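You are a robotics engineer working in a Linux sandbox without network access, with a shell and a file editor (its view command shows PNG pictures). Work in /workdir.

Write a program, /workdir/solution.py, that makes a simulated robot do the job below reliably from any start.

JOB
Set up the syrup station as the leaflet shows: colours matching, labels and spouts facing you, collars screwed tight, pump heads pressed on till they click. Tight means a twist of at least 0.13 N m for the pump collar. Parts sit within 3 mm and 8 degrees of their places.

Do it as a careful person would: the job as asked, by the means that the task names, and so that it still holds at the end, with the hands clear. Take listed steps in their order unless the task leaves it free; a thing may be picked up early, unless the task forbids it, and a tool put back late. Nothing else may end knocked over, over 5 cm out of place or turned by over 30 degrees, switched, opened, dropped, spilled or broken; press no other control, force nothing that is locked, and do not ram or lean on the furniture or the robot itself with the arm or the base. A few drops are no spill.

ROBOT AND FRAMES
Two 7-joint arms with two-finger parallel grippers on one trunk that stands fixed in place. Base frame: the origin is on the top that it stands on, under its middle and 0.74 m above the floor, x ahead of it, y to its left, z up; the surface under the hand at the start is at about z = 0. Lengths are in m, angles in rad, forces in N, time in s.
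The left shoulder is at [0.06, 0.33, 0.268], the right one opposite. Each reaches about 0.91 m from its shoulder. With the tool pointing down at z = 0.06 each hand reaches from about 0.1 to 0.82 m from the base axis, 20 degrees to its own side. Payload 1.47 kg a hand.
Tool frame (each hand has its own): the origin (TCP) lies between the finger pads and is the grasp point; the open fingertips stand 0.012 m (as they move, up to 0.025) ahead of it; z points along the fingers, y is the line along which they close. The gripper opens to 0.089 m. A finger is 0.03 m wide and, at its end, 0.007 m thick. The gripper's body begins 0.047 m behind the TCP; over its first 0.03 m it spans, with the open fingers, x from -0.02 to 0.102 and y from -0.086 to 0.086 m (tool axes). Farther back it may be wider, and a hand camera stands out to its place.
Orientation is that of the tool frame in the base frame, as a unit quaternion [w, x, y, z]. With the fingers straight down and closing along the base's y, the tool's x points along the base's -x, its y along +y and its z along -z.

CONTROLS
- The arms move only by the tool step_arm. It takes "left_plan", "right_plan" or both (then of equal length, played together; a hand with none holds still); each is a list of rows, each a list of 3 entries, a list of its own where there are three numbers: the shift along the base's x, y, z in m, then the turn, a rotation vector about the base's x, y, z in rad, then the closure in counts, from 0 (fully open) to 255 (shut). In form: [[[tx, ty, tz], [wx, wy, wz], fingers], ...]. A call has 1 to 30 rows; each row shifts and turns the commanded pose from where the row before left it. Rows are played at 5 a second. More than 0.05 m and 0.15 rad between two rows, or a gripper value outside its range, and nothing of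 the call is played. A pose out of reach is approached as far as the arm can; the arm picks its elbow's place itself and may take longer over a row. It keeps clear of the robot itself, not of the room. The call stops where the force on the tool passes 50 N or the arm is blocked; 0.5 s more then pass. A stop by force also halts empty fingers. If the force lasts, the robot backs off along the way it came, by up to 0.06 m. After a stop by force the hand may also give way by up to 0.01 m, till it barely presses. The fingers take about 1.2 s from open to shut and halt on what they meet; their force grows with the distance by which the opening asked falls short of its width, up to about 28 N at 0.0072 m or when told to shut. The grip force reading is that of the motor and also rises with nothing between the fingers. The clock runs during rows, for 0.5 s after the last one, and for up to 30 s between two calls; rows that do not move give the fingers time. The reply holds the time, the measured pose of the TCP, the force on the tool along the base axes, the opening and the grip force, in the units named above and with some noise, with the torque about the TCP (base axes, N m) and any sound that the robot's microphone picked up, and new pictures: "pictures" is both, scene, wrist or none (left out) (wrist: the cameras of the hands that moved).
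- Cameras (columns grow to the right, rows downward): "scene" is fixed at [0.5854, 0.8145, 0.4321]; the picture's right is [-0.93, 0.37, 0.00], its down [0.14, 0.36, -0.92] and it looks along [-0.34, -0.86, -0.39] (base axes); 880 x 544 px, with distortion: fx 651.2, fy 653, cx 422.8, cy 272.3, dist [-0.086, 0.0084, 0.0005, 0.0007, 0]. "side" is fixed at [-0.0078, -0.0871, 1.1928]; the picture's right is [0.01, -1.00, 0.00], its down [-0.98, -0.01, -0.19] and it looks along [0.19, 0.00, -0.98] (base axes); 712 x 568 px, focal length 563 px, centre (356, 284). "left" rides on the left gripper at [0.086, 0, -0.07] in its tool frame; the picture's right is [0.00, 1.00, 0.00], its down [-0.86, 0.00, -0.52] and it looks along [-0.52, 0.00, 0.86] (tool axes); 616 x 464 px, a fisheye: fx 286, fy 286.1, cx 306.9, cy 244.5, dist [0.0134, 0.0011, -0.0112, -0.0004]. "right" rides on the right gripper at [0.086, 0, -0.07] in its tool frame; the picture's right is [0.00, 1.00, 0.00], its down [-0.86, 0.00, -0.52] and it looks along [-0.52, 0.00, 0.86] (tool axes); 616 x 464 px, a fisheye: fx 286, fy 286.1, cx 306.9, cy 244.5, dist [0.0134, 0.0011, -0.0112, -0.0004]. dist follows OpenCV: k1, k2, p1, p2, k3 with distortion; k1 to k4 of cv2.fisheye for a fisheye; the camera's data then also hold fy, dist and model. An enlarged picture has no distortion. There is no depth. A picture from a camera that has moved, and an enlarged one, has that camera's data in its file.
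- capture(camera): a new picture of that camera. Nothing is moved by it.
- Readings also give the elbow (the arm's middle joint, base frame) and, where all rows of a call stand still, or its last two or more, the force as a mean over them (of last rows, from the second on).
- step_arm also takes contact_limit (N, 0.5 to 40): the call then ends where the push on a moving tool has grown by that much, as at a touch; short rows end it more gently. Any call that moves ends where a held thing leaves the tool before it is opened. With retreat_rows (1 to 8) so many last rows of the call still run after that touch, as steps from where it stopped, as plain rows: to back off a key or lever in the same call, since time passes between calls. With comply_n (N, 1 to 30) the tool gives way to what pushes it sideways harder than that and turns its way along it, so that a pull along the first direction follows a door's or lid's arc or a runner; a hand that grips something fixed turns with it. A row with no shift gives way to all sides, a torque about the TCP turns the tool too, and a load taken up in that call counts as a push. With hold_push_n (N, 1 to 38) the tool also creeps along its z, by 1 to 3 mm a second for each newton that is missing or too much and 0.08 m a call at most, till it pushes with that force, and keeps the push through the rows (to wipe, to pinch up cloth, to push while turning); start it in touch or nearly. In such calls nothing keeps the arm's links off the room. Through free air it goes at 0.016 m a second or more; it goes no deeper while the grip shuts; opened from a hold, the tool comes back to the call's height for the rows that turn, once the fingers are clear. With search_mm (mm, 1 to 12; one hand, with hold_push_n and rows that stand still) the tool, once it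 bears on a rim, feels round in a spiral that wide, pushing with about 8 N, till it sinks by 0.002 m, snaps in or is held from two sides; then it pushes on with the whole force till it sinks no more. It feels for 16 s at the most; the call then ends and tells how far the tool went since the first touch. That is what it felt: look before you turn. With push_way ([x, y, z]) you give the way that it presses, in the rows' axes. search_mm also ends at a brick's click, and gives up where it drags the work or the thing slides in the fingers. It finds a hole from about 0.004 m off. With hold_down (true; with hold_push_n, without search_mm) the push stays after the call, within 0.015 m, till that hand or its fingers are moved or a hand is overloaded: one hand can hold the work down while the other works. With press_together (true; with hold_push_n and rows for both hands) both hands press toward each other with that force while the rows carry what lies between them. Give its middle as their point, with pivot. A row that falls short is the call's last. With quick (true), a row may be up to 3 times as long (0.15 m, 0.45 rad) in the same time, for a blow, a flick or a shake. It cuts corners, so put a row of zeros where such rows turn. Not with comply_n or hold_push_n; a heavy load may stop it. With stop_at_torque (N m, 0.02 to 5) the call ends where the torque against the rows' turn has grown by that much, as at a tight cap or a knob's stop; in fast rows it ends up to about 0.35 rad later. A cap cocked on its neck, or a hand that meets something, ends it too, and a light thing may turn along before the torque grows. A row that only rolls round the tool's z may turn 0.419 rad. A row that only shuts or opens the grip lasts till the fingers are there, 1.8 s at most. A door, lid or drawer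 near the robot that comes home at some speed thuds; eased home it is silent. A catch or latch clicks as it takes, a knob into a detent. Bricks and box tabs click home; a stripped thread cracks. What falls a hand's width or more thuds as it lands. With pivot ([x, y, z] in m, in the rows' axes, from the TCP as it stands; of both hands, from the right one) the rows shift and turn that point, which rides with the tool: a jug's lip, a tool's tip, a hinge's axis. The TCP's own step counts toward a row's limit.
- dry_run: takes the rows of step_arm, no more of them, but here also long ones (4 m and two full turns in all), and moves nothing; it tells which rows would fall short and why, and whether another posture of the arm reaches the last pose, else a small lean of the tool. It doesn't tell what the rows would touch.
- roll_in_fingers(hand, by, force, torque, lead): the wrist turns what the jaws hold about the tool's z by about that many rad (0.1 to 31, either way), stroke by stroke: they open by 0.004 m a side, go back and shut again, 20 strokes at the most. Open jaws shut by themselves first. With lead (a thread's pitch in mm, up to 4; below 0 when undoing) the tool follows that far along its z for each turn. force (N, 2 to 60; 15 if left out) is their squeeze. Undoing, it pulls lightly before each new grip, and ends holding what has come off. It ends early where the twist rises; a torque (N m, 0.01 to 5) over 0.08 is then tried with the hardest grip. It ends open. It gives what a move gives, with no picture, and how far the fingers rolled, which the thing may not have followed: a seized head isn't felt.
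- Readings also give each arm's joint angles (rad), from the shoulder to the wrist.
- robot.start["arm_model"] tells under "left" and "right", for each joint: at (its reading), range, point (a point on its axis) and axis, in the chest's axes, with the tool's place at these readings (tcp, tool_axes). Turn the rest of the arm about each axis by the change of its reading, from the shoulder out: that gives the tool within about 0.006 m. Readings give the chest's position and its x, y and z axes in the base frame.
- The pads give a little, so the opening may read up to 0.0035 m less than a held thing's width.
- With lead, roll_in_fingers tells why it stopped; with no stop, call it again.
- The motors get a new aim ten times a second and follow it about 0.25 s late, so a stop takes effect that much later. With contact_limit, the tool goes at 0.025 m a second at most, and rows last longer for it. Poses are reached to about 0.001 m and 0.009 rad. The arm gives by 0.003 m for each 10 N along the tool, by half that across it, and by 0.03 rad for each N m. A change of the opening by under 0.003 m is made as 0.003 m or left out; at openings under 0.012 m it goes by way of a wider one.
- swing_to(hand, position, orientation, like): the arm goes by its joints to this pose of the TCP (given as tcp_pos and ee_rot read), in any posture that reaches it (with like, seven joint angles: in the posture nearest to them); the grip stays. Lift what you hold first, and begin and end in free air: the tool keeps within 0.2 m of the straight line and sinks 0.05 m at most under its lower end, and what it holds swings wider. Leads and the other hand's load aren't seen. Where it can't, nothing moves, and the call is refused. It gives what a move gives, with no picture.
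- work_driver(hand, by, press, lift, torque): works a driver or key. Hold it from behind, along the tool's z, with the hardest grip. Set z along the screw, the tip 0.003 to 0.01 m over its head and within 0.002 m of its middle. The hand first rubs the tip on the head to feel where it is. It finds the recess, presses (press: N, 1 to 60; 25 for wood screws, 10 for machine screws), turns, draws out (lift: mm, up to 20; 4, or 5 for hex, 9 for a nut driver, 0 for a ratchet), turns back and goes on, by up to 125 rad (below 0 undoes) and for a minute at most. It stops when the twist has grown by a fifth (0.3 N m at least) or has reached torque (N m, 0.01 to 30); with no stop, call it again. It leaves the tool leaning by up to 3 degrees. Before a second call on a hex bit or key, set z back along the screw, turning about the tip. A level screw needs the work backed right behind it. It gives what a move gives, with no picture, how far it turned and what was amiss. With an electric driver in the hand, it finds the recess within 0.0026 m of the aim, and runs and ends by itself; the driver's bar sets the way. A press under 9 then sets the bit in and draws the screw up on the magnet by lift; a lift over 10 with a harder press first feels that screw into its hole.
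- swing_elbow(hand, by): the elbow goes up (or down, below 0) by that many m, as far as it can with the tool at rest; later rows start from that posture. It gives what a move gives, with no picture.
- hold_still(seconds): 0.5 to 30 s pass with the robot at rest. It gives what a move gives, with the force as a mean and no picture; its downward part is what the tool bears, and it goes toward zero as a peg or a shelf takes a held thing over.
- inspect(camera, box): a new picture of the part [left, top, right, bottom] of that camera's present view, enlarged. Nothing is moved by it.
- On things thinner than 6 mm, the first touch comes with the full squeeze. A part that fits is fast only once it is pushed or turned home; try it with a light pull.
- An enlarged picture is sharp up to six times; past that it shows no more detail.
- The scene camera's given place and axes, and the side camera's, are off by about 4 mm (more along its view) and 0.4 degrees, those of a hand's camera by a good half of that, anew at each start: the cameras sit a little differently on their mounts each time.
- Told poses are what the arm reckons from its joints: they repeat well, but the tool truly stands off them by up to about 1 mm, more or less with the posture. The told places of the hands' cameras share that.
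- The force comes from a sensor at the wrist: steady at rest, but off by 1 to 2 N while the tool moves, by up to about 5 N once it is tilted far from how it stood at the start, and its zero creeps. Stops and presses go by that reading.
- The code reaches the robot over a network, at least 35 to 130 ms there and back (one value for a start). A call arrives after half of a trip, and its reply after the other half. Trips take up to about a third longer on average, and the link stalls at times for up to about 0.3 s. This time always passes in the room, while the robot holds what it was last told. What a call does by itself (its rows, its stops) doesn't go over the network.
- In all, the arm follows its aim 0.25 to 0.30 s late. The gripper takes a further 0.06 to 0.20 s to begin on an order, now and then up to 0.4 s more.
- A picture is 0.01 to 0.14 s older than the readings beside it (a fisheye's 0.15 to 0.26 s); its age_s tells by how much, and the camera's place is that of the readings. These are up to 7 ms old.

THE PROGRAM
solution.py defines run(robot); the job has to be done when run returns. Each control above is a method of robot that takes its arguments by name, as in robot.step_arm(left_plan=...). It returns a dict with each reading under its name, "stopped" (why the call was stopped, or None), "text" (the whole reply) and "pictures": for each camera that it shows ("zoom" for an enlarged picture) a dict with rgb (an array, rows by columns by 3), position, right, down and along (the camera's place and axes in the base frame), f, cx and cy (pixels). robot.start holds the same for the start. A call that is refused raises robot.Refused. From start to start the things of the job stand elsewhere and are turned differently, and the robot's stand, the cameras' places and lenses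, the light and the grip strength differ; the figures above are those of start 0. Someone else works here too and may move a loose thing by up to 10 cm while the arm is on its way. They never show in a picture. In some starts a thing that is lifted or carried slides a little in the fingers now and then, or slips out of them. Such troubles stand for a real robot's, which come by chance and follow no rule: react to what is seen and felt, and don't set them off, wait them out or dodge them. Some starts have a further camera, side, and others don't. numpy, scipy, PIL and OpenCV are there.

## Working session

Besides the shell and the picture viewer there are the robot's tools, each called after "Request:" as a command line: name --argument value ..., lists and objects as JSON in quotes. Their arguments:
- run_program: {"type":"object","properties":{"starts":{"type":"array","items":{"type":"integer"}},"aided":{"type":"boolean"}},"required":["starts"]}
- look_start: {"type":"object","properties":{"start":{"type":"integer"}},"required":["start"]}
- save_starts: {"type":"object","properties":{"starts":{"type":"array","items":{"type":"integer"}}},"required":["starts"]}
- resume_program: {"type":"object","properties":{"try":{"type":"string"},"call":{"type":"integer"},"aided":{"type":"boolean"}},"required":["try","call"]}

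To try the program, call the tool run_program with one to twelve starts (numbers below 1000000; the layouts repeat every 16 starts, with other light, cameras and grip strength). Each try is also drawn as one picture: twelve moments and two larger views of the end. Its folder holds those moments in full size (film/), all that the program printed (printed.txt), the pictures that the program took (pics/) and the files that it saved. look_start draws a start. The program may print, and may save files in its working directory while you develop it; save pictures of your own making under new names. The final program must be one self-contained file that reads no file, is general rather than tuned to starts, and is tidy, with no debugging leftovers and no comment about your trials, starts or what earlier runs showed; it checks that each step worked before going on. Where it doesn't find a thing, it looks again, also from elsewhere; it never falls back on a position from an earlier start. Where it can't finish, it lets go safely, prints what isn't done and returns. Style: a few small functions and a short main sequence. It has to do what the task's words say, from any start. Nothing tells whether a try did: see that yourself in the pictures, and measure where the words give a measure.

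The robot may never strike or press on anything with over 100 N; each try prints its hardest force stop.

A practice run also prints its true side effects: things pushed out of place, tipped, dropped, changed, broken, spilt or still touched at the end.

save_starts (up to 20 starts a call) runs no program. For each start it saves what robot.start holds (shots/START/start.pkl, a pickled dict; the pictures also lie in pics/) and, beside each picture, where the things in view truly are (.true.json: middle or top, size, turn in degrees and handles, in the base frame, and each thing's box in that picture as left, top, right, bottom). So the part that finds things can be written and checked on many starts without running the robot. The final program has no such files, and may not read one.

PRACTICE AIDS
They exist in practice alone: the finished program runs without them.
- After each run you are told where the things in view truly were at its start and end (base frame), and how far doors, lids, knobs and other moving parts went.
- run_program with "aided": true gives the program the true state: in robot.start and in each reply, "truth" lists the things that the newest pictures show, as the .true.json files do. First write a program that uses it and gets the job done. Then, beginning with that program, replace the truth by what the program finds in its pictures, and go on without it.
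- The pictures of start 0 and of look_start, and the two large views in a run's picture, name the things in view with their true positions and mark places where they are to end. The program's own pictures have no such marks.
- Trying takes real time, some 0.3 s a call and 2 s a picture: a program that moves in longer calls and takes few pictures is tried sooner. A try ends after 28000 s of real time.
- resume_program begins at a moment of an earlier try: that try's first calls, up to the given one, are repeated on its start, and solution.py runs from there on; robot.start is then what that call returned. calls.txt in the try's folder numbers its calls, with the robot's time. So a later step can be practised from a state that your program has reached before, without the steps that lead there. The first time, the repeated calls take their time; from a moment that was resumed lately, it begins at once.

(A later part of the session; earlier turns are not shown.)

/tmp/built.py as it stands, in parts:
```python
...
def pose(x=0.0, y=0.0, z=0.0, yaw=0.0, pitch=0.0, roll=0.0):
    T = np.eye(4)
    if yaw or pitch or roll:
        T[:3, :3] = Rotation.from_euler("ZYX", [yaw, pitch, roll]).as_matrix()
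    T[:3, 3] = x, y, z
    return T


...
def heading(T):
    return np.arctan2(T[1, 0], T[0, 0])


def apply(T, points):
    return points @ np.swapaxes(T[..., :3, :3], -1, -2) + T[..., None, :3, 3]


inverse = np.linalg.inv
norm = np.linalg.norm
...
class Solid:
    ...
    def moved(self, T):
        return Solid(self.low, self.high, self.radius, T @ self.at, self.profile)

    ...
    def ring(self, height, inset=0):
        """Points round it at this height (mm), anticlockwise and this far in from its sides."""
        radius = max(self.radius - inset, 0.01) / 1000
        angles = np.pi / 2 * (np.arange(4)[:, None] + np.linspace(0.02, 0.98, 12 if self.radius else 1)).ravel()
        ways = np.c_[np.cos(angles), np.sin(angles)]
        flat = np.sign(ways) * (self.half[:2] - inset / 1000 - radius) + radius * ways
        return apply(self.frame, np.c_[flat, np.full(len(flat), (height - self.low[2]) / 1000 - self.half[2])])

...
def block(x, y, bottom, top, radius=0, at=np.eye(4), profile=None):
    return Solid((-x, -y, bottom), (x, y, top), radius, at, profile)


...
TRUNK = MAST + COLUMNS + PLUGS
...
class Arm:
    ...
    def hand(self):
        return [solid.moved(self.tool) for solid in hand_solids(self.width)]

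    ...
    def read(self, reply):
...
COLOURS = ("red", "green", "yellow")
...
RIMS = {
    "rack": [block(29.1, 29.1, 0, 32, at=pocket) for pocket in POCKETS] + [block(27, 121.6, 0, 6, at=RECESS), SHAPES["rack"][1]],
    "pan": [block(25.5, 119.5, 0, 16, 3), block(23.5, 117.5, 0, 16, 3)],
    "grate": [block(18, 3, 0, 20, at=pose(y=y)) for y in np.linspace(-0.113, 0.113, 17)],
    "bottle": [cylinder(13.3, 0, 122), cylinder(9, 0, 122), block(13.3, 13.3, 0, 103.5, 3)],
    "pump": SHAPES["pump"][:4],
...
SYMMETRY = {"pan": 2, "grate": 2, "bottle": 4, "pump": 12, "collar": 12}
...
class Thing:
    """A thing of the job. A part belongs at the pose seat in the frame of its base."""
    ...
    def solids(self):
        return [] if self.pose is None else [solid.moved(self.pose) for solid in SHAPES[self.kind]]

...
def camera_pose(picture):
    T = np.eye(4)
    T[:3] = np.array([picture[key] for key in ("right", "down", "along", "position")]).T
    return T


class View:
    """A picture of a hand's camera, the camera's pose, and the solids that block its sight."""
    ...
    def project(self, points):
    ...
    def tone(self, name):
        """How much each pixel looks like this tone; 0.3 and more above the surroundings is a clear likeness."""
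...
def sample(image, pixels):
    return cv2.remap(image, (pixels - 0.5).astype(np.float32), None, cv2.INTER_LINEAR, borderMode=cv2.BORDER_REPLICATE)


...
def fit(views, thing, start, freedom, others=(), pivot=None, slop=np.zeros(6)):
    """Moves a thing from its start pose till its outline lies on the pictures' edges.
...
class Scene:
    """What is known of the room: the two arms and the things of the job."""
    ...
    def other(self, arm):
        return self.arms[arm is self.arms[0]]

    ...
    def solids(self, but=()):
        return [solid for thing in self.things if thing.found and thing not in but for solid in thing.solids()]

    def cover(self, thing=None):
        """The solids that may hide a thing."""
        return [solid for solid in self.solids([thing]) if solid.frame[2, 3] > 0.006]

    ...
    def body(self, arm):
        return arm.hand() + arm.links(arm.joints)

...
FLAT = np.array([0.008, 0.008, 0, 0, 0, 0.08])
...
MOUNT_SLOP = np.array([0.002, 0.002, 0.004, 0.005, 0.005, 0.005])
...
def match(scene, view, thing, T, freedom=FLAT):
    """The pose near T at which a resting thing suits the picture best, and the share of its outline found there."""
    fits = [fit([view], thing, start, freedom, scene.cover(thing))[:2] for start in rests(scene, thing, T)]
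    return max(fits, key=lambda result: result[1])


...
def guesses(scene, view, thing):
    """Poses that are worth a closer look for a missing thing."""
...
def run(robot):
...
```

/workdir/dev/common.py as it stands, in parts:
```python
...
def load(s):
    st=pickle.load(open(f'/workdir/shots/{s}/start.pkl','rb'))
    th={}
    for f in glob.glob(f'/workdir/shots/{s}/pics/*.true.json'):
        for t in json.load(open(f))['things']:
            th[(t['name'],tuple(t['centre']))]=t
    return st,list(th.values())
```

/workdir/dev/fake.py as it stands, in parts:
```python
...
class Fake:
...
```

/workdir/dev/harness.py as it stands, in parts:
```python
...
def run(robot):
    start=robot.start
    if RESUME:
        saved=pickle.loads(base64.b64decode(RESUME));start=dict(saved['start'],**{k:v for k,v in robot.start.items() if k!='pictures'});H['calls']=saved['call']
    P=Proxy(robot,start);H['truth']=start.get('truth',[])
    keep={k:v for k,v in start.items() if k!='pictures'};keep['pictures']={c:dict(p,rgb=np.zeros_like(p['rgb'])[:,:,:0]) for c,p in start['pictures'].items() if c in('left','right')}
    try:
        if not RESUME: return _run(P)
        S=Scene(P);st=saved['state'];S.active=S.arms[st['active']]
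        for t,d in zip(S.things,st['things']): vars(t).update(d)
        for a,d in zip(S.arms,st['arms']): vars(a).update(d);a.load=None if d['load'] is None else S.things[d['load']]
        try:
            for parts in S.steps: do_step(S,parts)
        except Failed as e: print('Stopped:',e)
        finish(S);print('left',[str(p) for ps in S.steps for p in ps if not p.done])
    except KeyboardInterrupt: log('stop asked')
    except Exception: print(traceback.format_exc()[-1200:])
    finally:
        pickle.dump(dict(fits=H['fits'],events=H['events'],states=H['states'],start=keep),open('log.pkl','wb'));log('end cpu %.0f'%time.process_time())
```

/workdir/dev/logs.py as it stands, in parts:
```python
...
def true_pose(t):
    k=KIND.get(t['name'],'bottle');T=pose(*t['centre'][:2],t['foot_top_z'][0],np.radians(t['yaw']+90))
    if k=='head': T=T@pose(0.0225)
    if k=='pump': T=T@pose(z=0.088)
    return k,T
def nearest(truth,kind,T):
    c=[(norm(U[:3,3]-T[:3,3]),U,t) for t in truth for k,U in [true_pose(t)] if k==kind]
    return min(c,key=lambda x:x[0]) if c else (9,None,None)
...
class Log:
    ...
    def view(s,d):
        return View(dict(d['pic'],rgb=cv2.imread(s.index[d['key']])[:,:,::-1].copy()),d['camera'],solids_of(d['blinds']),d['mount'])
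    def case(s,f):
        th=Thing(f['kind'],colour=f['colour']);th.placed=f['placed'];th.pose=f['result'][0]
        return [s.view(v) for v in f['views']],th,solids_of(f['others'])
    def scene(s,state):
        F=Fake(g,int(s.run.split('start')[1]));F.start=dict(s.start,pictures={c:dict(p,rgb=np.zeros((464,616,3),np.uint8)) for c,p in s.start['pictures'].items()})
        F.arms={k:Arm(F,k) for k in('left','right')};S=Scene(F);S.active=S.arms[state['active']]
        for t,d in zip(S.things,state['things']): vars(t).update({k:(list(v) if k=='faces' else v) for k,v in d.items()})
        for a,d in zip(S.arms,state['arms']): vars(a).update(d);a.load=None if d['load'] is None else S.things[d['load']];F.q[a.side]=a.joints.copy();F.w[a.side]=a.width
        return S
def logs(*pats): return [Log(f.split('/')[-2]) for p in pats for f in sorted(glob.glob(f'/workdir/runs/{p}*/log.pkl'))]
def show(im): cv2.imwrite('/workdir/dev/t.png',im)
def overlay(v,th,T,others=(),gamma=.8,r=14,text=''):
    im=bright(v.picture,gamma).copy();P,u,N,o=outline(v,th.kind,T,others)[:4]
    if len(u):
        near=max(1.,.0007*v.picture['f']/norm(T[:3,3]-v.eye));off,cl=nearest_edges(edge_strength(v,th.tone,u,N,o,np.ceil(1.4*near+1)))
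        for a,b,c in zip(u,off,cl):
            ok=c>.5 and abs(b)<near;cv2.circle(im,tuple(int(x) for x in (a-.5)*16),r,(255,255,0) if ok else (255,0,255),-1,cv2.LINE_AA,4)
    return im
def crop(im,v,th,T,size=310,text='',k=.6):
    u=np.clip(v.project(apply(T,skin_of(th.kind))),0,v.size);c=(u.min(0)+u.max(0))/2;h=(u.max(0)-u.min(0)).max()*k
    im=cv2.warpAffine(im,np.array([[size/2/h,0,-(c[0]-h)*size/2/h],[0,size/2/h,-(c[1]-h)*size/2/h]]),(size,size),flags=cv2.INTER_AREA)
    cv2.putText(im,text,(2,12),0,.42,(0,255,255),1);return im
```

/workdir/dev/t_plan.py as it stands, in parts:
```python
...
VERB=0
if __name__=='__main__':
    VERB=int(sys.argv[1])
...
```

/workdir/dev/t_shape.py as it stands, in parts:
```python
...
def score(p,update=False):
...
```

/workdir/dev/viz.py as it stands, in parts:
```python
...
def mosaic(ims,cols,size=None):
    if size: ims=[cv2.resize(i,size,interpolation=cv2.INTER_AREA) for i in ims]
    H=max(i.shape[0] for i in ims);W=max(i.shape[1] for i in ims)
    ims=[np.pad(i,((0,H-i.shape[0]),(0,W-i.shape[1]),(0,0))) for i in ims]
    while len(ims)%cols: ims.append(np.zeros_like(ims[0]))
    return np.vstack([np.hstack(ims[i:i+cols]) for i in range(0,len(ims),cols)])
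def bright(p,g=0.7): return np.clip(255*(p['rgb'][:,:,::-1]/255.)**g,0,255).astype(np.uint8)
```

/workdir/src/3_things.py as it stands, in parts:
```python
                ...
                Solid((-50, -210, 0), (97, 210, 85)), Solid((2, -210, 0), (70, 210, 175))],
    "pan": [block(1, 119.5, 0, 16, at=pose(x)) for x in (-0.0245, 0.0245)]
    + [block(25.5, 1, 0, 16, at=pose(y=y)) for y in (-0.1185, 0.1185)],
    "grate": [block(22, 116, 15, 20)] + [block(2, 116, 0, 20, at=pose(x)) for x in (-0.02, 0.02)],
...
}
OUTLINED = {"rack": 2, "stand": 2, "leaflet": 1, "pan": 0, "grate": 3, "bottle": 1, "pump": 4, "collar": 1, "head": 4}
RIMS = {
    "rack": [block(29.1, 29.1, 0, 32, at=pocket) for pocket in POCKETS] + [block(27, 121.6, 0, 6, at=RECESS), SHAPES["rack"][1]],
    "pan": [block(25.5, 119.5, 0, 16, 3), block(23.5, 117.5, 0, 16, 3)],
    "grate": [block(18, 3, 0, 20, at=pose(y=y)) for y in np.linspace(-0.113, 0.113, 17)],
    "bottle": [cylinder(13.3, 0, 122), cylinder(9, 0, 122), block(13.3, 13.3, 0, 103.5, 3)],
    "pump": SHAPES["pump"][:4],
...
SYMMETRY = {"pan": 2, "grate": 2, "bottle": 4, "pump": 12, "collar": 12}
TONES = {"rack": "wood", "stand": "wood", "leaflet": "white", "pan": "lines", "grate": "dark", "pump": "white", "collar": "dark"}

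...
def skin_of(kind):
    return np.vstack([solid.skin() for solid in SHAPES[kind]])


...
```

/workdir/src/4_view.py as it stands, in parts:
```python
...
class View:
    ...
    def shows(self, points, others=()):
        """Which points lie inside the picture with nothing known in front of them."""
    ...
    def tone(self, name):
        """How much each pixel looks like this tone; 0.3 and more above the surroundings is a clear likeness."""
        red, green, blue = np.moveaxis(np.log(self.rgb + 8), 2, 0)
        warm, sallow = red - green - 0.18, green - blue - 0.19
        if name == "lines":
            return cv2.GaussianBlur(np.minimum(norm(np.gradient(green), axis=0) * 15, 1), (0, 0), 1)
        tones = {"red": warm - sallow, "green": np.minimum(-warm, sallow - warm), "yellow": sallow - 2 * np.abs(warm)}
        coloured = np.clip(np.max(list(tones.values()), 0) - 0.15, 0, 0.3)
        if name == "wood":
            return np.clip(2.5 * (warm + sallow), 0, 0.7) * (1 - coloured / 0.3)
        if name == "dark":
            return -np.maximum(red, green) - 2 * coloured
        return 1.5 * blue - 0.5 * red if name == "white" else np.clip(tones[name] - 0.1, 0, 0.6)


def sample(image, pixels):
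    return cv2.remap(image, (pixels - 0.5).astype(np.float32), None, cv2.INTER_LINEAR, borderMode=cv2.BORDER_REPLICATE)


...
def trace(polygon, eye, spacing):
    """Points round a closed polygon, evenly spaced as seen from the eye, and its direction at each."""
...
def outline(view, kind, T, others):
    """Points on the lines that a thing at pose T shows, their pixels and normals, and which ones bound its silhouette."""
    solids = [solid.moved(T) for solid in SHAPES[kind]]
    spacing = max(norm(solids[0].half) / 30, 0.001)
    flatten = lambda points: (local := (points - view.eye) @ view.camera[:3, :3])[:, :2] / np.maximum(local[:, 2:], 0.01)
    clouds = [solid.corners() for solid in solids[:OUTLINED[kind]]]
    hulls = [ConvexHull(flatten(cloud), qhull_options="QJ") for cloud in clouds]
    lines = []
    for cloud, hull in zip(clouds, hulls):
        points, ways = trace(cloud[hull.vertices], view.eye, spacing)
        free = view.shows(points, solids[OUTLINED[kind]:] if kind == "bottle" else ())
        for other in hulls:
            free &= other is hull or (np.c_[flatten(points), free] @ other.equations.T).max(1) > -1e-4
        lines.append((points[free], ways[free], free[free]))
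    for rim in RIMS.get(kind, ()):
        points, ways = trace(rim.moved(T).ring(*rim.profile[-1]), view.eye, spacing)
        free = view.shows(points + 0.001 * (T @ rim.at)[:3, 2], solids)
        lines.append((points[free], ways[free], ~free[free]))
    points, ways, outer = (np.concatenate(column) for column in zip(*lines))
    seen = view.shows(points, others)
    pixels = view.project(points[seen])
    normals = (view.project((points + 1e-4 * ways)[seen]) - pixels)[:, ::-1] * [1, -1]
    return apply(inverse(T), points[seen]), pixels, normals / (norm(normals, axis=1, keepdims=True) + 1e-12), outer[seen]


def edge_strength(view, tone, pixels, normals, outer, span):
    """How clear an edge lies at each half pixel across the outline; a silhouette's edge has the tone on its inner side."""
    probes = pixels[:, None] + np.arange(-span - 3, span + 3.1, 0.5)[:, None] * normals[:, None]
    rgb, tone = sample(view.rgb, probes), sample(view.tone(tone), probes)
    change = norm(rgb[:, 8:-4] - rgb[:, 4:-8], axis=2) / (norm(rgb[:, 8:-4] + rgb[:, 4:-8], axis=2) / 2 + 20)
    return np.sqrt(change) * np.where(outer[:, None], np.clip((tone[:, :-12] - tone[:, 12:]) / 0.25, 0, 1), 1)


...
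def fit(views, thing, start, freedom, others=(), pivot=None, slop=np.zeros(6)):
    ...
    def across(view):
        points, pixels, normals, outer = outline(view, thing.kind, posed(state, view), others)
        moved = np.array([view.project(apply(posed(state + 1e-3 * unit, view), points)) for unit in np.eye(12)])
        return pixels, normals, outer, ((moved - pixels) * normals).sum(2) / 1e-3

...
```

View /workdir/dev/t.png

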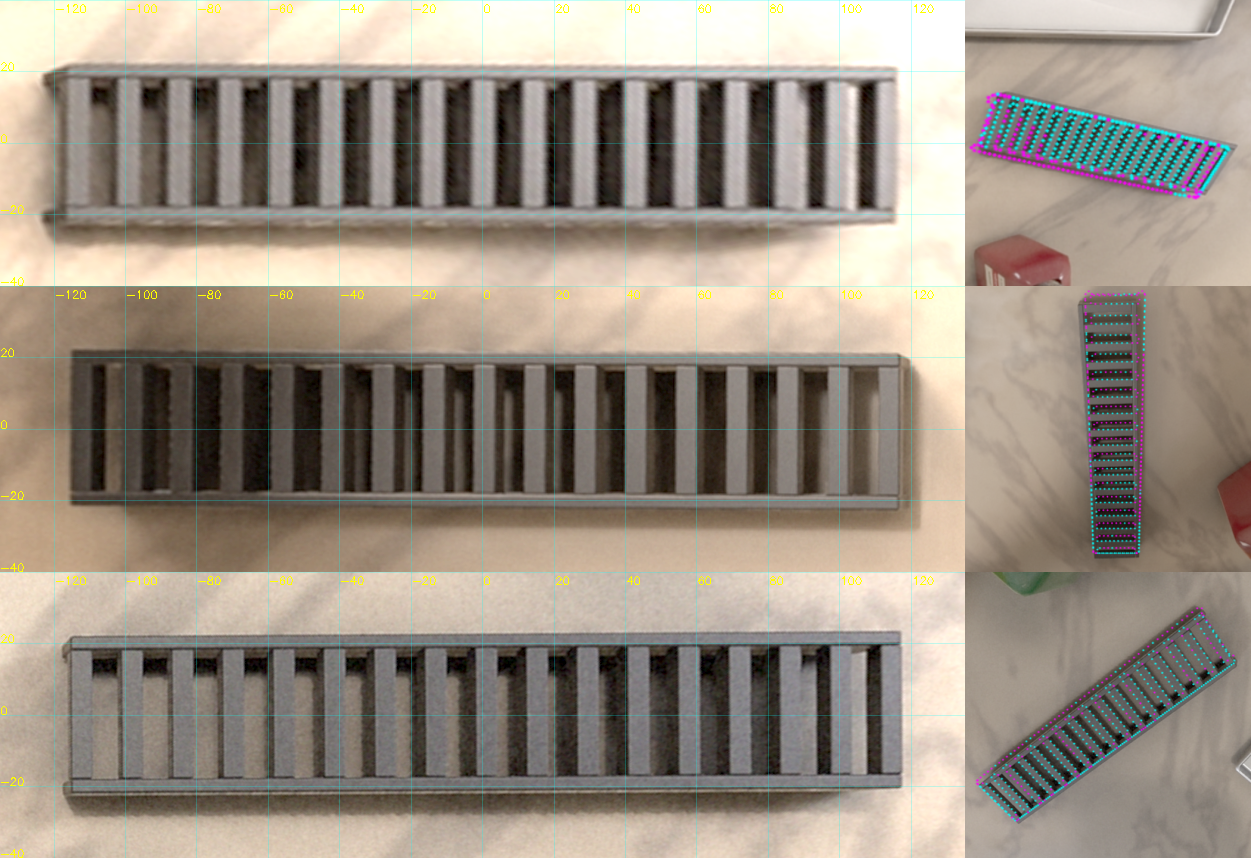

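```bash
cd /workdir && cat > dev/bench.py <<'E'
"""benchmark of fit() on saved zooms (014 surveys + harness logs) against truth. usage: bench.py kinds [n pictures] [logs...]"""
import sys;sys.path.insert(0,'/workdir/dev')
from logs import *
def survey_samples(kinds):
    for f in sorted(glob.glob('/workdir/runs/014*/survey.pkl')):
        n=int(f.split('start')[1].split('/')[0]);d=pickle.load(open(f,'rb'));F=Fake(g,n);F.start=d['start'];S=Scene(F)
        ths=[]
        for t in d['truth']:
            k,T=true_pose(t);th=Thing(k,colour={'gren':'red','mint':'green','lemo':'yellow'}.get(t['name'][6:10]) if k=='bottle' else 'red' if k=='head' else None);th.pose=T;th.tilt=t['tilt'];ths.append(th)
        def zview(rec,pic,fix=np.eye(4)):
            for a,q,T in zip(S.arms,rec['joints'],rec['tools']): a.joints,a.tool=q,T
            a=S.arms[rec['side']=='right'];a.width=rec['width'];M=camera_pose(rec['pic'])
            return View(pic,M@fix@inverse(M)@camera_pose(pic),TRUNK+a.hand()[:-2]+S.body(S.other(a)),M@fix)
        cal=f'/workdir/runs/cal{n}.pkl'
        if not os.path.exists(cal):
            rack=[t for t in ths if t.kind=='rack'][0];oth=[s for t in ths if t is not rack for s in t.solids()]
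            pickle.dump({side:fit([zview(r,r['zooms'][0][2]) for r in d['log'] if r['side']==side and r['tag']=='cal' and r['zooms']],rack,rack.pose,FLAT,oth,slop=MOUNT_SLOP)[2] for side in('left','right')},open(cal,'wb'))
        fix=pickle.load(open(cal,'rb'))
        for r in d['log']:
            for k,T,z in r['zooms']:
                if k not in kinds: continue
                th=min([t for t in ths if t.kind==k],key=lambda t:norm(t.pose[:3,3]-T[:3,3]));v=zview(r,z,fix[r['side']]);T=th.pose
                if k=='head':
                    u=v.project(apply(th.pose,np.array([[[0,0,.02]]])));th.tone=th.colour=max(COLOURS,key=lambda c:sample(v.tone(c),u)[0,0])
                    if th.tilt: T=T@pose(z=.027,roll=np.pi)
                yield f's{n}',th,T,v,[s for t in ths if t is not th for s in t.solids() if s.frame[2,3]>.006]
def log_samples(kinds,pats,who):
    for L in logs(*pats):
        seen=set()
        for f in L.fits:
            if f['kind'] in kinds and 'locate' in f['who'] and any(w in f['who'] for w in who) and f['call'] not in seen:
                d,T,t=nearest(f['truth'],f['kind'],f['result'][0])
                if d<.015 and not t['tilt']:
                    seen.add(f['call']);vs,th,oth=L.case(f);yield f"{L.run.replace('_start','/')}:{f['call']}",th,T,vs[0],oth
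def bench(samples,m=0,reps=3,spread=.010,freedom=None):
    R={};ims={};rng=np.random.default_rng(1)
    for name,th,T1,v,oth in samples:
        for _ in range(reps):
            T0=T1@pose(*rng.uniform(-spread,spread,2),0,rng.uniform(-10*spread,10*spread))
            T,q,_=fit([v],th,T0,FLAT if freedom is None else freedom,oth);e=(T-T1)[:2,3]*1e3;n=SYMMETRY.get(th.kind,1);a=np.degrees(heading(inverse(T1)@T))*(n<12)
            R.setdefault(th.kind,[]).append([*e,norm(e),abs(a),q]);ims.setdefault(th.kind,{})
            if norm(e)>ims[th.kind].get(name+str(id(v)),(0,))[0]: ims[th.kind][name+str(id(v))]=(norm(e),f'{name} {norm(e):.1f} {q:.2f}',v,th,T,oth)
    out=[];np.set_printoptions(precision=2)
    for k,r in R.items():
        r=np.array(r);print(k,len(r),'err',np.percentile(r[:,2],[50,90,97,100]),'yaw',np.percentile(r[:,3],[50,90,100]),'share',np.percentile(r[:,4],[0,10,50]),flush=True)
        for e,txt,v,th,T,oth in sorted(ims[k].values(),key=lambda x:-x[0])[:m]: out.append(crop(overlay(v,th,T,oth,.6),v,th,T,300,txt))
    if out: show(mosaic(out,min(len(out),4)))
if __name__=='__main__':
    kinds=sys.argv[1].split(',');bench(list(survey_samples(kinds))+list(log_samples(kinds,sys.argv[3:],['scan'])),int(sys.argv[2]))
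E
cat > /tmp/a.py <<'E'
import sys;sys.path.insert(0,'/workdir/dev')
from bench import *
A=list(survey_samples(['grate']))+list(log_samples(['grate'],['015'],['scan']))
bench(A)
RIMS['grate']=[];bench(A)
RIMS['grate']=[block(22,116,0,20)];bench(A)
RIMS['grate']=[block(22,116,0,20),block(18,110,0,20)];bench(A,4)
A=list(survey_samples(['pan']))+list(log_samples(['pan'],['015'],['scan']))
bench(A)
RIMS['pan']=[block(26,120,0,16,3),block(23,117,0,16,3)];bench(A)
RIMS['pan']=[block(25.7,119.7,0,15.5,3),block(23.3,117.3,0,15.5,3)];bench(A)
E
export OMP_NUM_THREADS=1 OPENBLAS_NUM_THREADS=1; python /tmp/a.py
```

```text
grate 51 err [ 1.9   7.06  7.51 12.75] yaw [0.21 0.55 1.86] share [0.5  0.61 0.78]
grate 51 err [1.45 5.09 8.25 8.27] yaw [0.22 0.51 0.56] share [0.48 0.56 0.74]
grate 51 err [1.43 4.27 8.33 8.36] yaw [0.21 0.56 1.43] share [0.46 0.53 0.83]
grate 51 err [1.4  5.43 6.05 6.8 ] yaw [0.2  0.51 1.9 ] share [0.46 0.61 0.84]
pan 45 err [1.42 4.38 8.24 9.41] yaw [0.23 0.54 0.85] share [0.43 0.54 0.93]
pan 45 err [1.4  5.24 7.15 7.76] yaw [0.22 0.89 1.78] share [0.38 0.56 0.64]
pan 45 err [1.53 4.62 6.56 8.55] yaw [0.29 0.84 2.09] share [0.39 0.59 0.78]
```

View /workdir/dev/t.png

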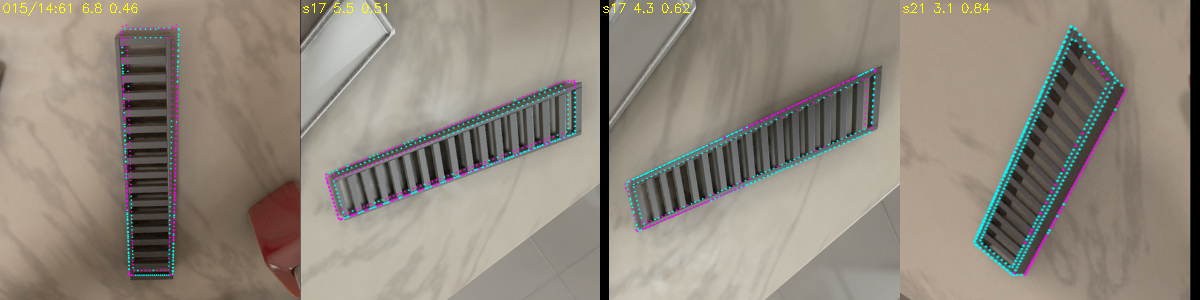

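```bash
cd /workdir && cat > /tmp/a.py <<'E'
import sys;sys.path.insert(0,'/workdir/dev')
from bench import *
out=[]
for k,ix in(('grate',(2,3,8,11,15,16)),('pan',(0,2,5,8,11,13)),('collar',(0,7,14,21,28,35))):
    A=list(survey_samples([k]))+list(log_samples([k],['015'],['scan']));a=[];b=[]
    for i in ix:
        name,th,T,v,oth=A[min(i,len(A)-1)];r,gg,bl=np.moveaxis(np.log(v.rgb+8),2,0);c=bl-r;c=c-np.median(c)
        a.append(crop(bright(v.picture,.7),v,th,T,200,name,k=.7));b.append(crop(cv2.cvtColor(np.clip(100+c*500,0,255).astype(np.uint8),cv2.COLOR_GRAY2BGR),v,th,T,200,k=.7))
    out+=a+b
show(mosaic(out,6))
E
export OMP_NUM_THREADS=1 OPENBLAS_NUM_THREADS=1; python /tmp/a.py
```

```text
(no output)
```

View /workdir/dev/t.png

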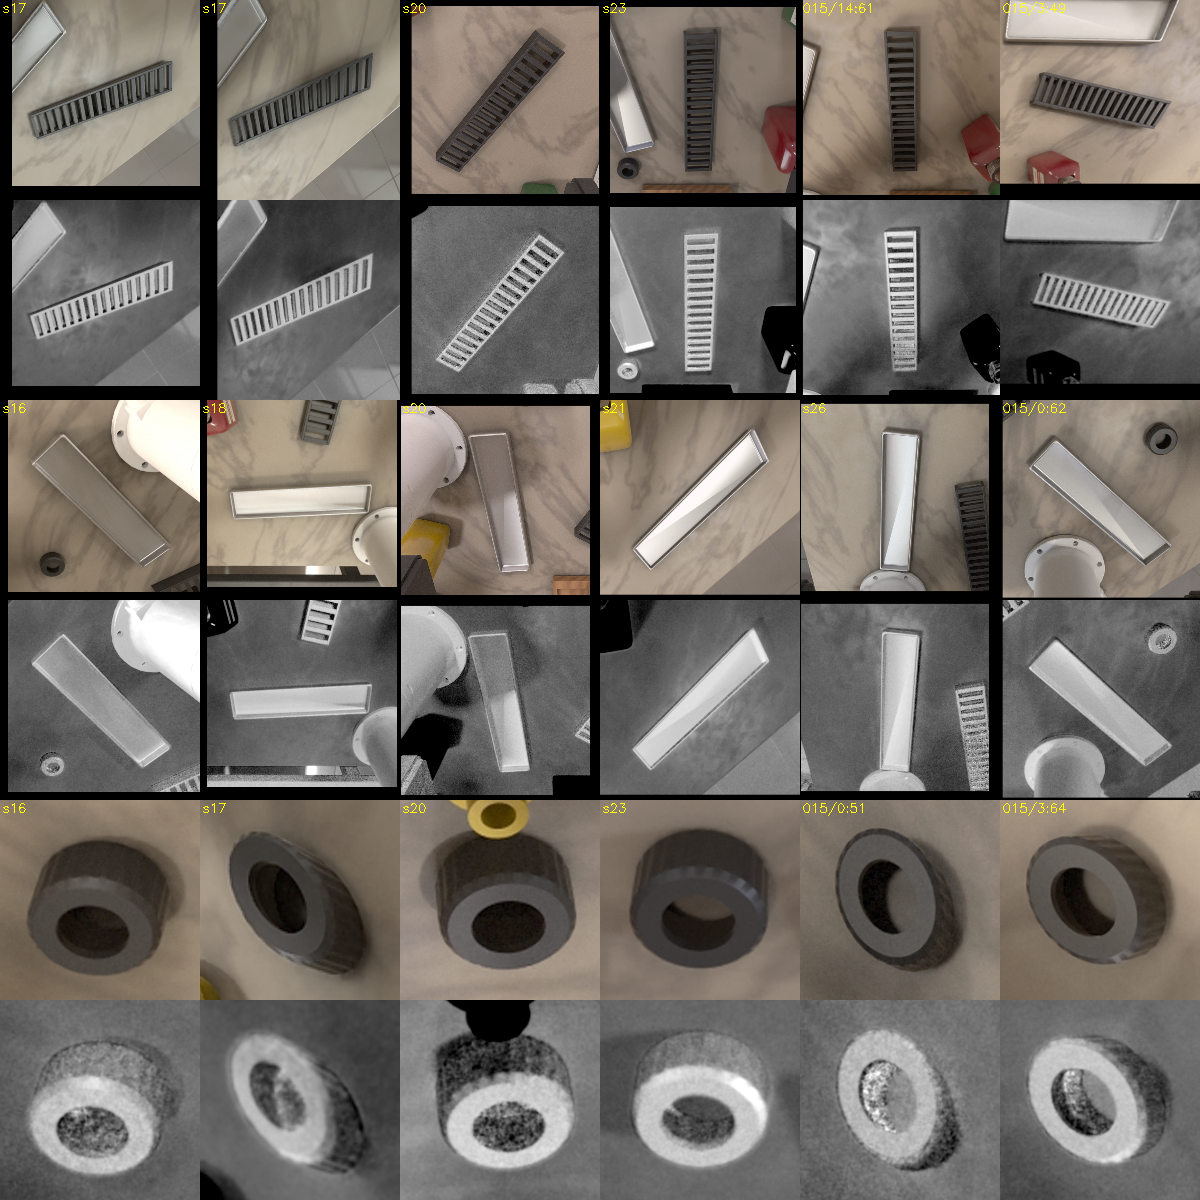

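```bash
cd /workdir && python - <<'E'
p='src/3_things.py';s=open(p).read()
s=s.replace('"pan": 0, "grate": 3,','"pan": 0, "grate": 0,')
s=s.replace('''    "pan": [block(25.5, 119.5, 0, 16, 3), block(23.5, 117.5, 0, 16, 3)],
    "grate": [block(18, 3, 0, 20, at=pose(y=y)) for y in np.linspace(-0.113, 0.113, 17)],
''','''    "pan": [block(25.8, 119.8, 0, 15.7, 3)],
    "grate": [block(22, 116, 0, 20)] + [block(18, 4, 0, 20, at=pose(y=y) @ HOLE) for y in np.linspace(-0.106, 0.106, 16)],
''')
s=s.replace('RIMS = {','HOLE = np.diag([1.0, -1, 1, 1])  # turns a rim inside out\nRIMS = {')
s=s.replace('"pan": "lines", "grate": "dark"','"pan": "cool", "grate": "cool"')
s=s.replace('''    "pan": [block(1, 119.5, 0, 16, at=pose(x)) for x in (-0.0245, 0.0245)]
    + [block(25.5, 1, 0, 16, at=pose(y=y)) for y in (-0.1185, 0.1185)],''','''    "pan": [block(26, 120, 0, 2)] + [block(1.4, 120, 0, 15.7, at=pose(x)) for x in (-0.0245, 0.0245)]
    + [block(26, 1.4, 0, 15.7, at=pose(y=y)) for y in (-0.1185, 0.1185)],''')
open(p,'w').write(s)
p='src/4_view.py';s=open(p).read()
s=s.replace('''        if name == "lines":
            return cv2.GaussianBlur(np.minimum(norm(np.gradient(green), axis=0) * 15, 1), (0, 0), 1)
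''','''        if name == "cool":
            return 2 * np.clip(blue - red, -0.6, 0)
''')
s=s.replace('''and which ones bound its silhouette."""''','''and how much each counts without the tone."""''')
s=s.replace("lines.append((points[free], ways[free], free[free]))","lines.append((points[free], ways[free], np.zeros(free.sum())))")
s=s.replace("trace(rim.moved(T).ring(*rim.profile[-1]), view.eye, spacing)","trace(rim.moved(T).ring(*rim.profile[-1])[::-1], view.eye, spacing)")
s=s.replace("lines.append((points[free], ways[free], ~free[free]))","lines.append((points[free], ways[free], np.full(free.sum(), np.inf if hulls else FLOOR)))")
s=s.replace("points, ways, outer = (np","points, ways, credit = (np").replace("1e-12), outer[seen]","1e-12), credit[seen]")
s=s.replace('''def edge_strength(view, tone, pixels, normals, outer, span):
    """How clear an edge lies at each half pixel across the outline; a silhouette's edge has the tone on its inner side."""''','''def edge_strength(view, tone, pixels, normals, credit, span):
    """How clear an edge, with the tone on its inner side, lies at each half pixel across the outline."""''')
s=s.replace("np.where(outer[:, None], np.clip((tone[:, :-12] - tone[:, 12:]) / 0.25, 0, 1), 1)","np.clip(credit[:, None] + (tone[:, :-12] - tone[:, 12:]) / 0.25, 0, 1)")
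s=s.replace("normals, outer = outline","normals, credit = outline").replace("return pixels, normals, outer,","return pixels, normals, credit,")
s=s.replace("def sample(","FLOOR = 0.5\n\n\ndef sample(")
open(p,'w').write(s)
E
cat > /tmp/a.py <<'E'
import sys;sys.path.insert(0,'/workdir/dev')
from bench import *
def mk():
    A=list(survey_samples(['grate','pan']))+list(log_samples(['grate','pan'],['015'],['scan']));return A
A=mk()
for f in(.3,.7,.5):
    g['FLOOR']=f;print(f);bench(A,4 if f==.5 else 0)
E
export OMP_NUM_THREADS=1 OPENBLAS_NUM_THREADS=1; python /tmp/a.py
```

```text
0.3
grate 51 err [ 1.4  14.21 15.36 15.61] yaw [0.17 0.49 0.57] share [0.76 0.79 0.86]
pan 45 err [1.26 2.33 2.4  2.43] yaw [0.2  0.62 0.88] share [0.74 0.8  0.9 ]
0.7
grate 51 err [ 1.41 14.21 15.36 15.62] yaw [0.17 0.5  0.57] share [0.76 0.8  0.88]
pan 45 err [1.24 2.36 2.48 2.53] yaw [0.22 0.62 0.88] share [0.59 0.77 0.87]
0.5
grate 51 err [ 1.41 14.21 15.36 15.61] yaw [0.17 0.5  0.58] share [0.76 0.81 0.87]
pan 45 err [1.25 2.36 2.45 2.5 ] yaw [0.22 0.62 0.88] share [0.63 0.78 0.89]
```

View /workdir/dev/t.png

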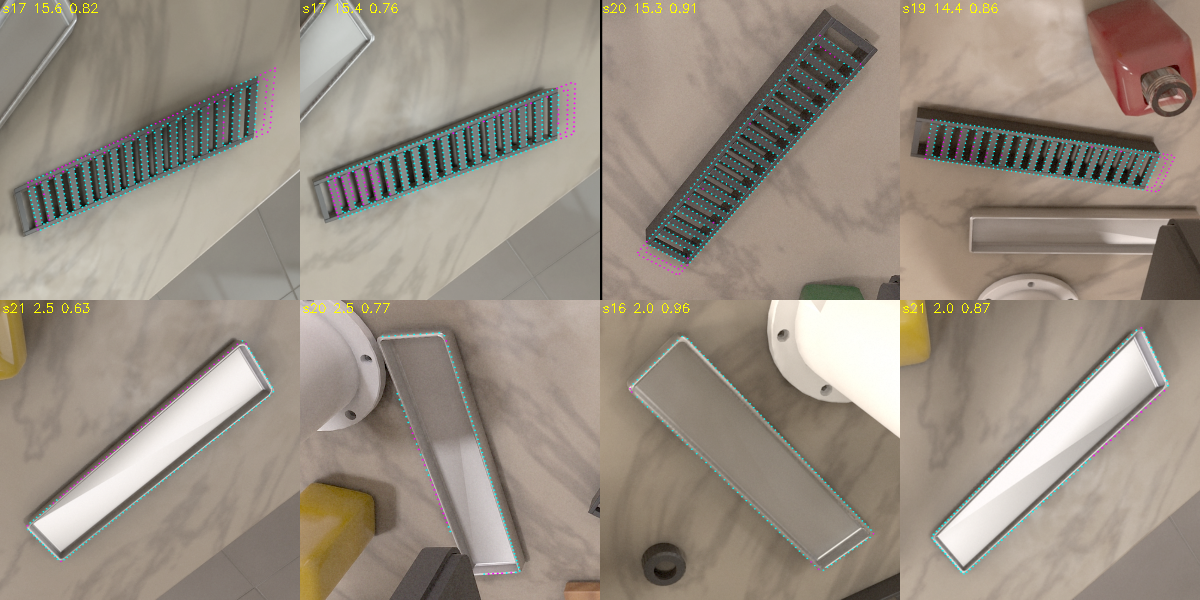

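```bash
cd /workdir && cat > /tmp/a.py <<'E'
import sys;sys.path.insert(0,'/workdir/dev')
from bench import *
A=list(survey_samples(['grate']))+list(log_samples(['grate'],['015'],['scan']));R=RIMS['grate']
for f in(0,.3):
    g['FLOOR']=f;print(f)
    RIMS['grate']=R[:1];bench(A,reps=5)
    RIMS['grate']=[R[0],R[1],R[-1]];bench(A,reps=5)
    RIMS['grate']=R;bench(A,reps=3,spread=.005)
g['FLOOR']=0;bench(list(survey_samples(['pan'])))
E
export OMP_NUM_THREADS=1 OPENBLAS_NUM_THREADS=1; python /tmp/a.py
```

```text
0
grate 85 err [0.99 2.21 3.1  3.11] yaw [0.16 0.5  0.57] share [0.69 0.72 0.98]
grate 85 err [ 1.04  2.18  3.08 13.96] yaw [0.18 0.49 0.56] share [0.71 0.72 0.94]
grate 51 err [ 1.28 12.27 14.93 15.5 ] yaw [0.17 0.49 0.56] share [0.73 0.76 0.86]
0.3
grate 85 err [0.95 2.21 3.1  3.11] yaw [0.16 0.51 0.56] share [0.67 0.72 0.98]
grate 85 err [1.03 2.18 3.07 3.08] yaw [0.18 0.5  0.56] share [0.71 0.72 0.95]
grate 51 err [ 1.31  2.99 14.95 15.52] yaw [0.17 0.49 0.58] share [0.78 0.79 0.9 ]
pan 39 err [1.33 2.18 2.37 2.38] yaw [0.24 0.4  0.61] share [0.73 0.78 0.91]
```

```bash
cd /workdir && python - <<'E'
p='src/3_things.py';s=open(p).read()
s=s.replace('''[block(22, 116, 0, 20)] + [block(18, 4, 0, 20, at=pose(y=y) @ HOLE) for y in np.linspace(-0.106, 0.106, 16)],''','[block(22, 116, 0, 20)],')
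s=s.replace('HOLE = np.diag([1.0, -1, 1, 1])  # turns a rim inside out\n','')
open(p,'w').write(s)
p='src/4_view.py';s=open(p).read()
s=s.replace("FLOOR = 0.5\n\n\n","").replace("else FLOOR","else 0.4")
open(p,'w').write(s)
E
cat > dev/t_scan.py <<'E'
"""wide-view detection on logged photographs: is the truth among the guesses, and how do false ones score. usage: kinds logs..."""
import sys;sys.path.insert(0,'/workdir/dev')
from logs import *
kinds=sys.argv[1].split(',');R={k:dict(hit=[],miss=[],false=[]) for k in kinds}
for L in logs(*sys.argv[2:]):
    for e in L.events:
        if e['who']!='find': continue
        S=L.scene(e['state']);v=L.view(e['view'])
        for th in S.things:
            if th.kind not in kinds or th.placed or th.kind=='collar' and th is not S.things[-1] or not S.rack.found and th is not S.rack: continue
            was=th.found;th.found=False;cov=S.cover(th);tr=[true_pose(t)[1] for t in e['truth'] if true_pose(t)[0]==th.kind and (th.kind!='bottle' or t['name'][6:10]==dict(red='gren',green='mint',yellow='lemo')[th.colour])];got=[]
            for i,G in enumerate(guesses(S,v,th)):
                T,q=match(S,v,th,G);d=min([norm(T[:2,3]-U[:2,3]) for U in tr],default=9)
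                if v.shows(apply(T,skin_of(th.kind)),cov).mean()<.5: continue
                if d<.012: got.append(T);R[th.kind]['hit'].append(q)
                else: R[th.kind]['false'].append((round(float(q),2),L.run[4:],e['call'],(T[:2,3]*1e3).round().tolist(),round(d*1e3)))
            for U in tr if th.kind not in('head','collar') else ():
                if not got and v.shows(apply(U,skin_of(th.kind)),cov).mean()>.75 and norm(U[:3,3]-v.eye)<.62: R[th.kind]['miss'].append((L.run[4:],e['call']))
            th.found=was
np.set_printoptions(precision=2)
for k,r in R.items(): print(k,'hits',len(r['hit']),np.percentile(r['hit'],[0,10,50]),'miss',r['miss'],'\n   false',len(r['false']),sorted(r['false'])[::-1][:5])
E
export OMP_NUM_THREADS=1 OPENBLAS_NUM_THREADS=1; time python dev/t_scan.py pan,grate 015
```

```text
Traceback (most recent call last):
  File "/workdir/dev/t_scan.py", line 12, in <module>
    for i,G in enumerate(guesses(S,v,th)):
                         ~~~~~~~^^^^^^^^
  File "/tmp/built.py", line 768, in guesses
    poses = [T for _, T in spots(view, thing, scene.cover(thing))]
                           ~~~~~^^^^^^^^^^^^^^^^^^^^^^^^^^^^^^^^^
  File "/tmp/built.py", line 453, in spots
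    layers[level] = np.float32(np.dstack([seen * sample(view.tone(thing.tone), view.project(points)), seen]))
                                                        ~~~~~~~~~^^^^^^^^^^^^
  File "/tmp/built.py", line 435, in tone
    return 1.5 * blue - 0.5 * red if name == "white" else np.clip(tones[name] - 0.1, 0, 0.6)
                                                                  ~~~~~^^^^^^
KeyError: 'lines'

real	0m0.634s
user	0m0.585s
sys	0m0.044s
```

```bash
cd /workdir && sed -i "s/for k,v in d.items()})/for k,v in d.items() if k not in('tone','seat')})/" dev/logs.py && sed -i "s/for t,d in zip(S.things,st\['things'\]): vars(t).update(d)/for t,d in zip(S.things,st['things']): vars(t).update({k:v for k,v in d.items() if k not in('tone','seat')})/" dev/harness.py; export OMP_NUM_THREADS=1 OPENBLAS_NUM_THREADS=1; time python dev/t_scan.py pan,grate 015
```

```text
pan hits 14 [0.53 0.63 0.74] miss [('start3', 157), ('start3', 162)] 
   false 70 [(0.78, 'start3', 152, [223.0, -61.0], 122), (0.7, 'start3', 157, [409.0, 67.0], 111), (0.64, 'start0', 55, [322.0, 297.0], 235), (0.61, 'start3', 157, [310.0, 158.0], 31), (0.61, 'start3', 152, [317.0, -154.0], 17)]
grate hits 15 [0.54 0.72 0.73] miss [] 
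   false 75 [(0.97, 'start3', 76, [188.0, 276.0], 129), (0.97, 'start14', 74, [76.0, 554.0], 185), (0.97, 'start14', 58, [74.0, 558.0], 186), (0.95, 'start0', 100, [105.0, 220.0], 226), (0.86, 'start3', 44, [198.0, 277.0], 121)]
real	0m14.288s
user	0m14.175s
sys	0m0.108s
```

```bash
cd /workdir && python - <<'E'
p='src/3_things.py';s=open(p).read()
s=s.replace('[block(22, 116, 0, 20)],','[block(22, 116, 0, 20)] + [block(18, 4, 0, 20, at=pose(y=y) @ HOLE) for y in (-0.106, -0.092, 0.092, 0.106)],')
s=s.replace('RIMS = {','HOLE = np.diag([1.0, -1, 1, 1])  # turns a rim inside out\nRIMS = {')
open(p,'w').write(s)
E
export OMP_NUM_THREADS=1 OPENBLAS_NUM_THREADS=1; python dev/t_scan.py grate 015 & python dev/bench.py grate 0 015; wait
```

```text
grate 51 err [1.09 2.19 3.01 3.02] yaw [0.17 0.51 0.56] share [0.72 0.73 0.93]
grate hits 15 [0.51 0.54 0.65] miss [] 
   false 74 [(0.7, 'start14', 74, [73.0, 548.0], 188), (0.7, 'start0', 100, [105.0, 220.0], 226), (0.59, 'start3', 44, [198.0, 278.0], 120), (0.58, 'start14', 58, [74.0, 558.0], 186), (0.57, 'start3', 76, [188.0, 276.0], 129)]
```

```bash
cd /workdir && cat > /tmp/a.py <<'E'
import sys;sys.path.insert(0,'/workdir/dev')
from bench import *
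A=list(survey_samples(['grate']))+list(log_samples(['grate'],['015'],['scan']));R=RIMS['grate']
B=[(n,Thing('grate'),T,v,o) for n,th,T,v,o in list(survey_samples(['pan']))]
C=[(n,Thing('pan'),T,v,o) for n,th,T,v,o in A]
ys=np.linspace(-0.106, 0.106, 16)
def worst(B): return np.sort([fit([v],th,T@pose(*np.random.normal(0,.003,2)),FLAT,o)[1] for n,th,T,v,o in B for _ in range(2)])[-3:]
for ix in([0,1,-2,-1],[0,1,2,-3,-2,-1],[0,1,2,3,-4,-3,-2,-1],[0,2,4,6,-7,-5,-3,-1]):
    RIMS['grate']=R[:1]+[block(18,4,0,20,at=pose(y=y)@HOLE) for y in ys[ix]];bench(A,reps=5);print('  on pan',worst(B))
print('pan on grate',worst(C))
E
export OMP_NUM_THREADS=1 OPENBLAS_NUM_THREADS=1; python /tmp/a.py
```

```text
grate 85 err [1.07 2.17 3.02 3.03] yaw [0.17 0.51 0.56] share [0.71 0.73 0.93]
  on pan [0.54 0.59 0.59]
grate 85 err [ 1.15  2.17  8.97 16.01] yaw [0.17 0.5  0.56] share [0.71 0.76 0.92]
  on pan [0.49 0.49 0.49]
grate 85 err [ 1.28  2.68 12.72 15.51] yaw [0.17 0.5  0.56] share [0.7  0.77 0.89]
  on pan [0.42 0.42 0.42]
grate 85 err [ 1.28  3.04 14.15 15.59] yaw [0.17 0.5  0.57] share [0.77 0.81 0.89]
  on pan [0.42 0.42 0.42]
pan on grate [0.59 0.77 0.77]
```

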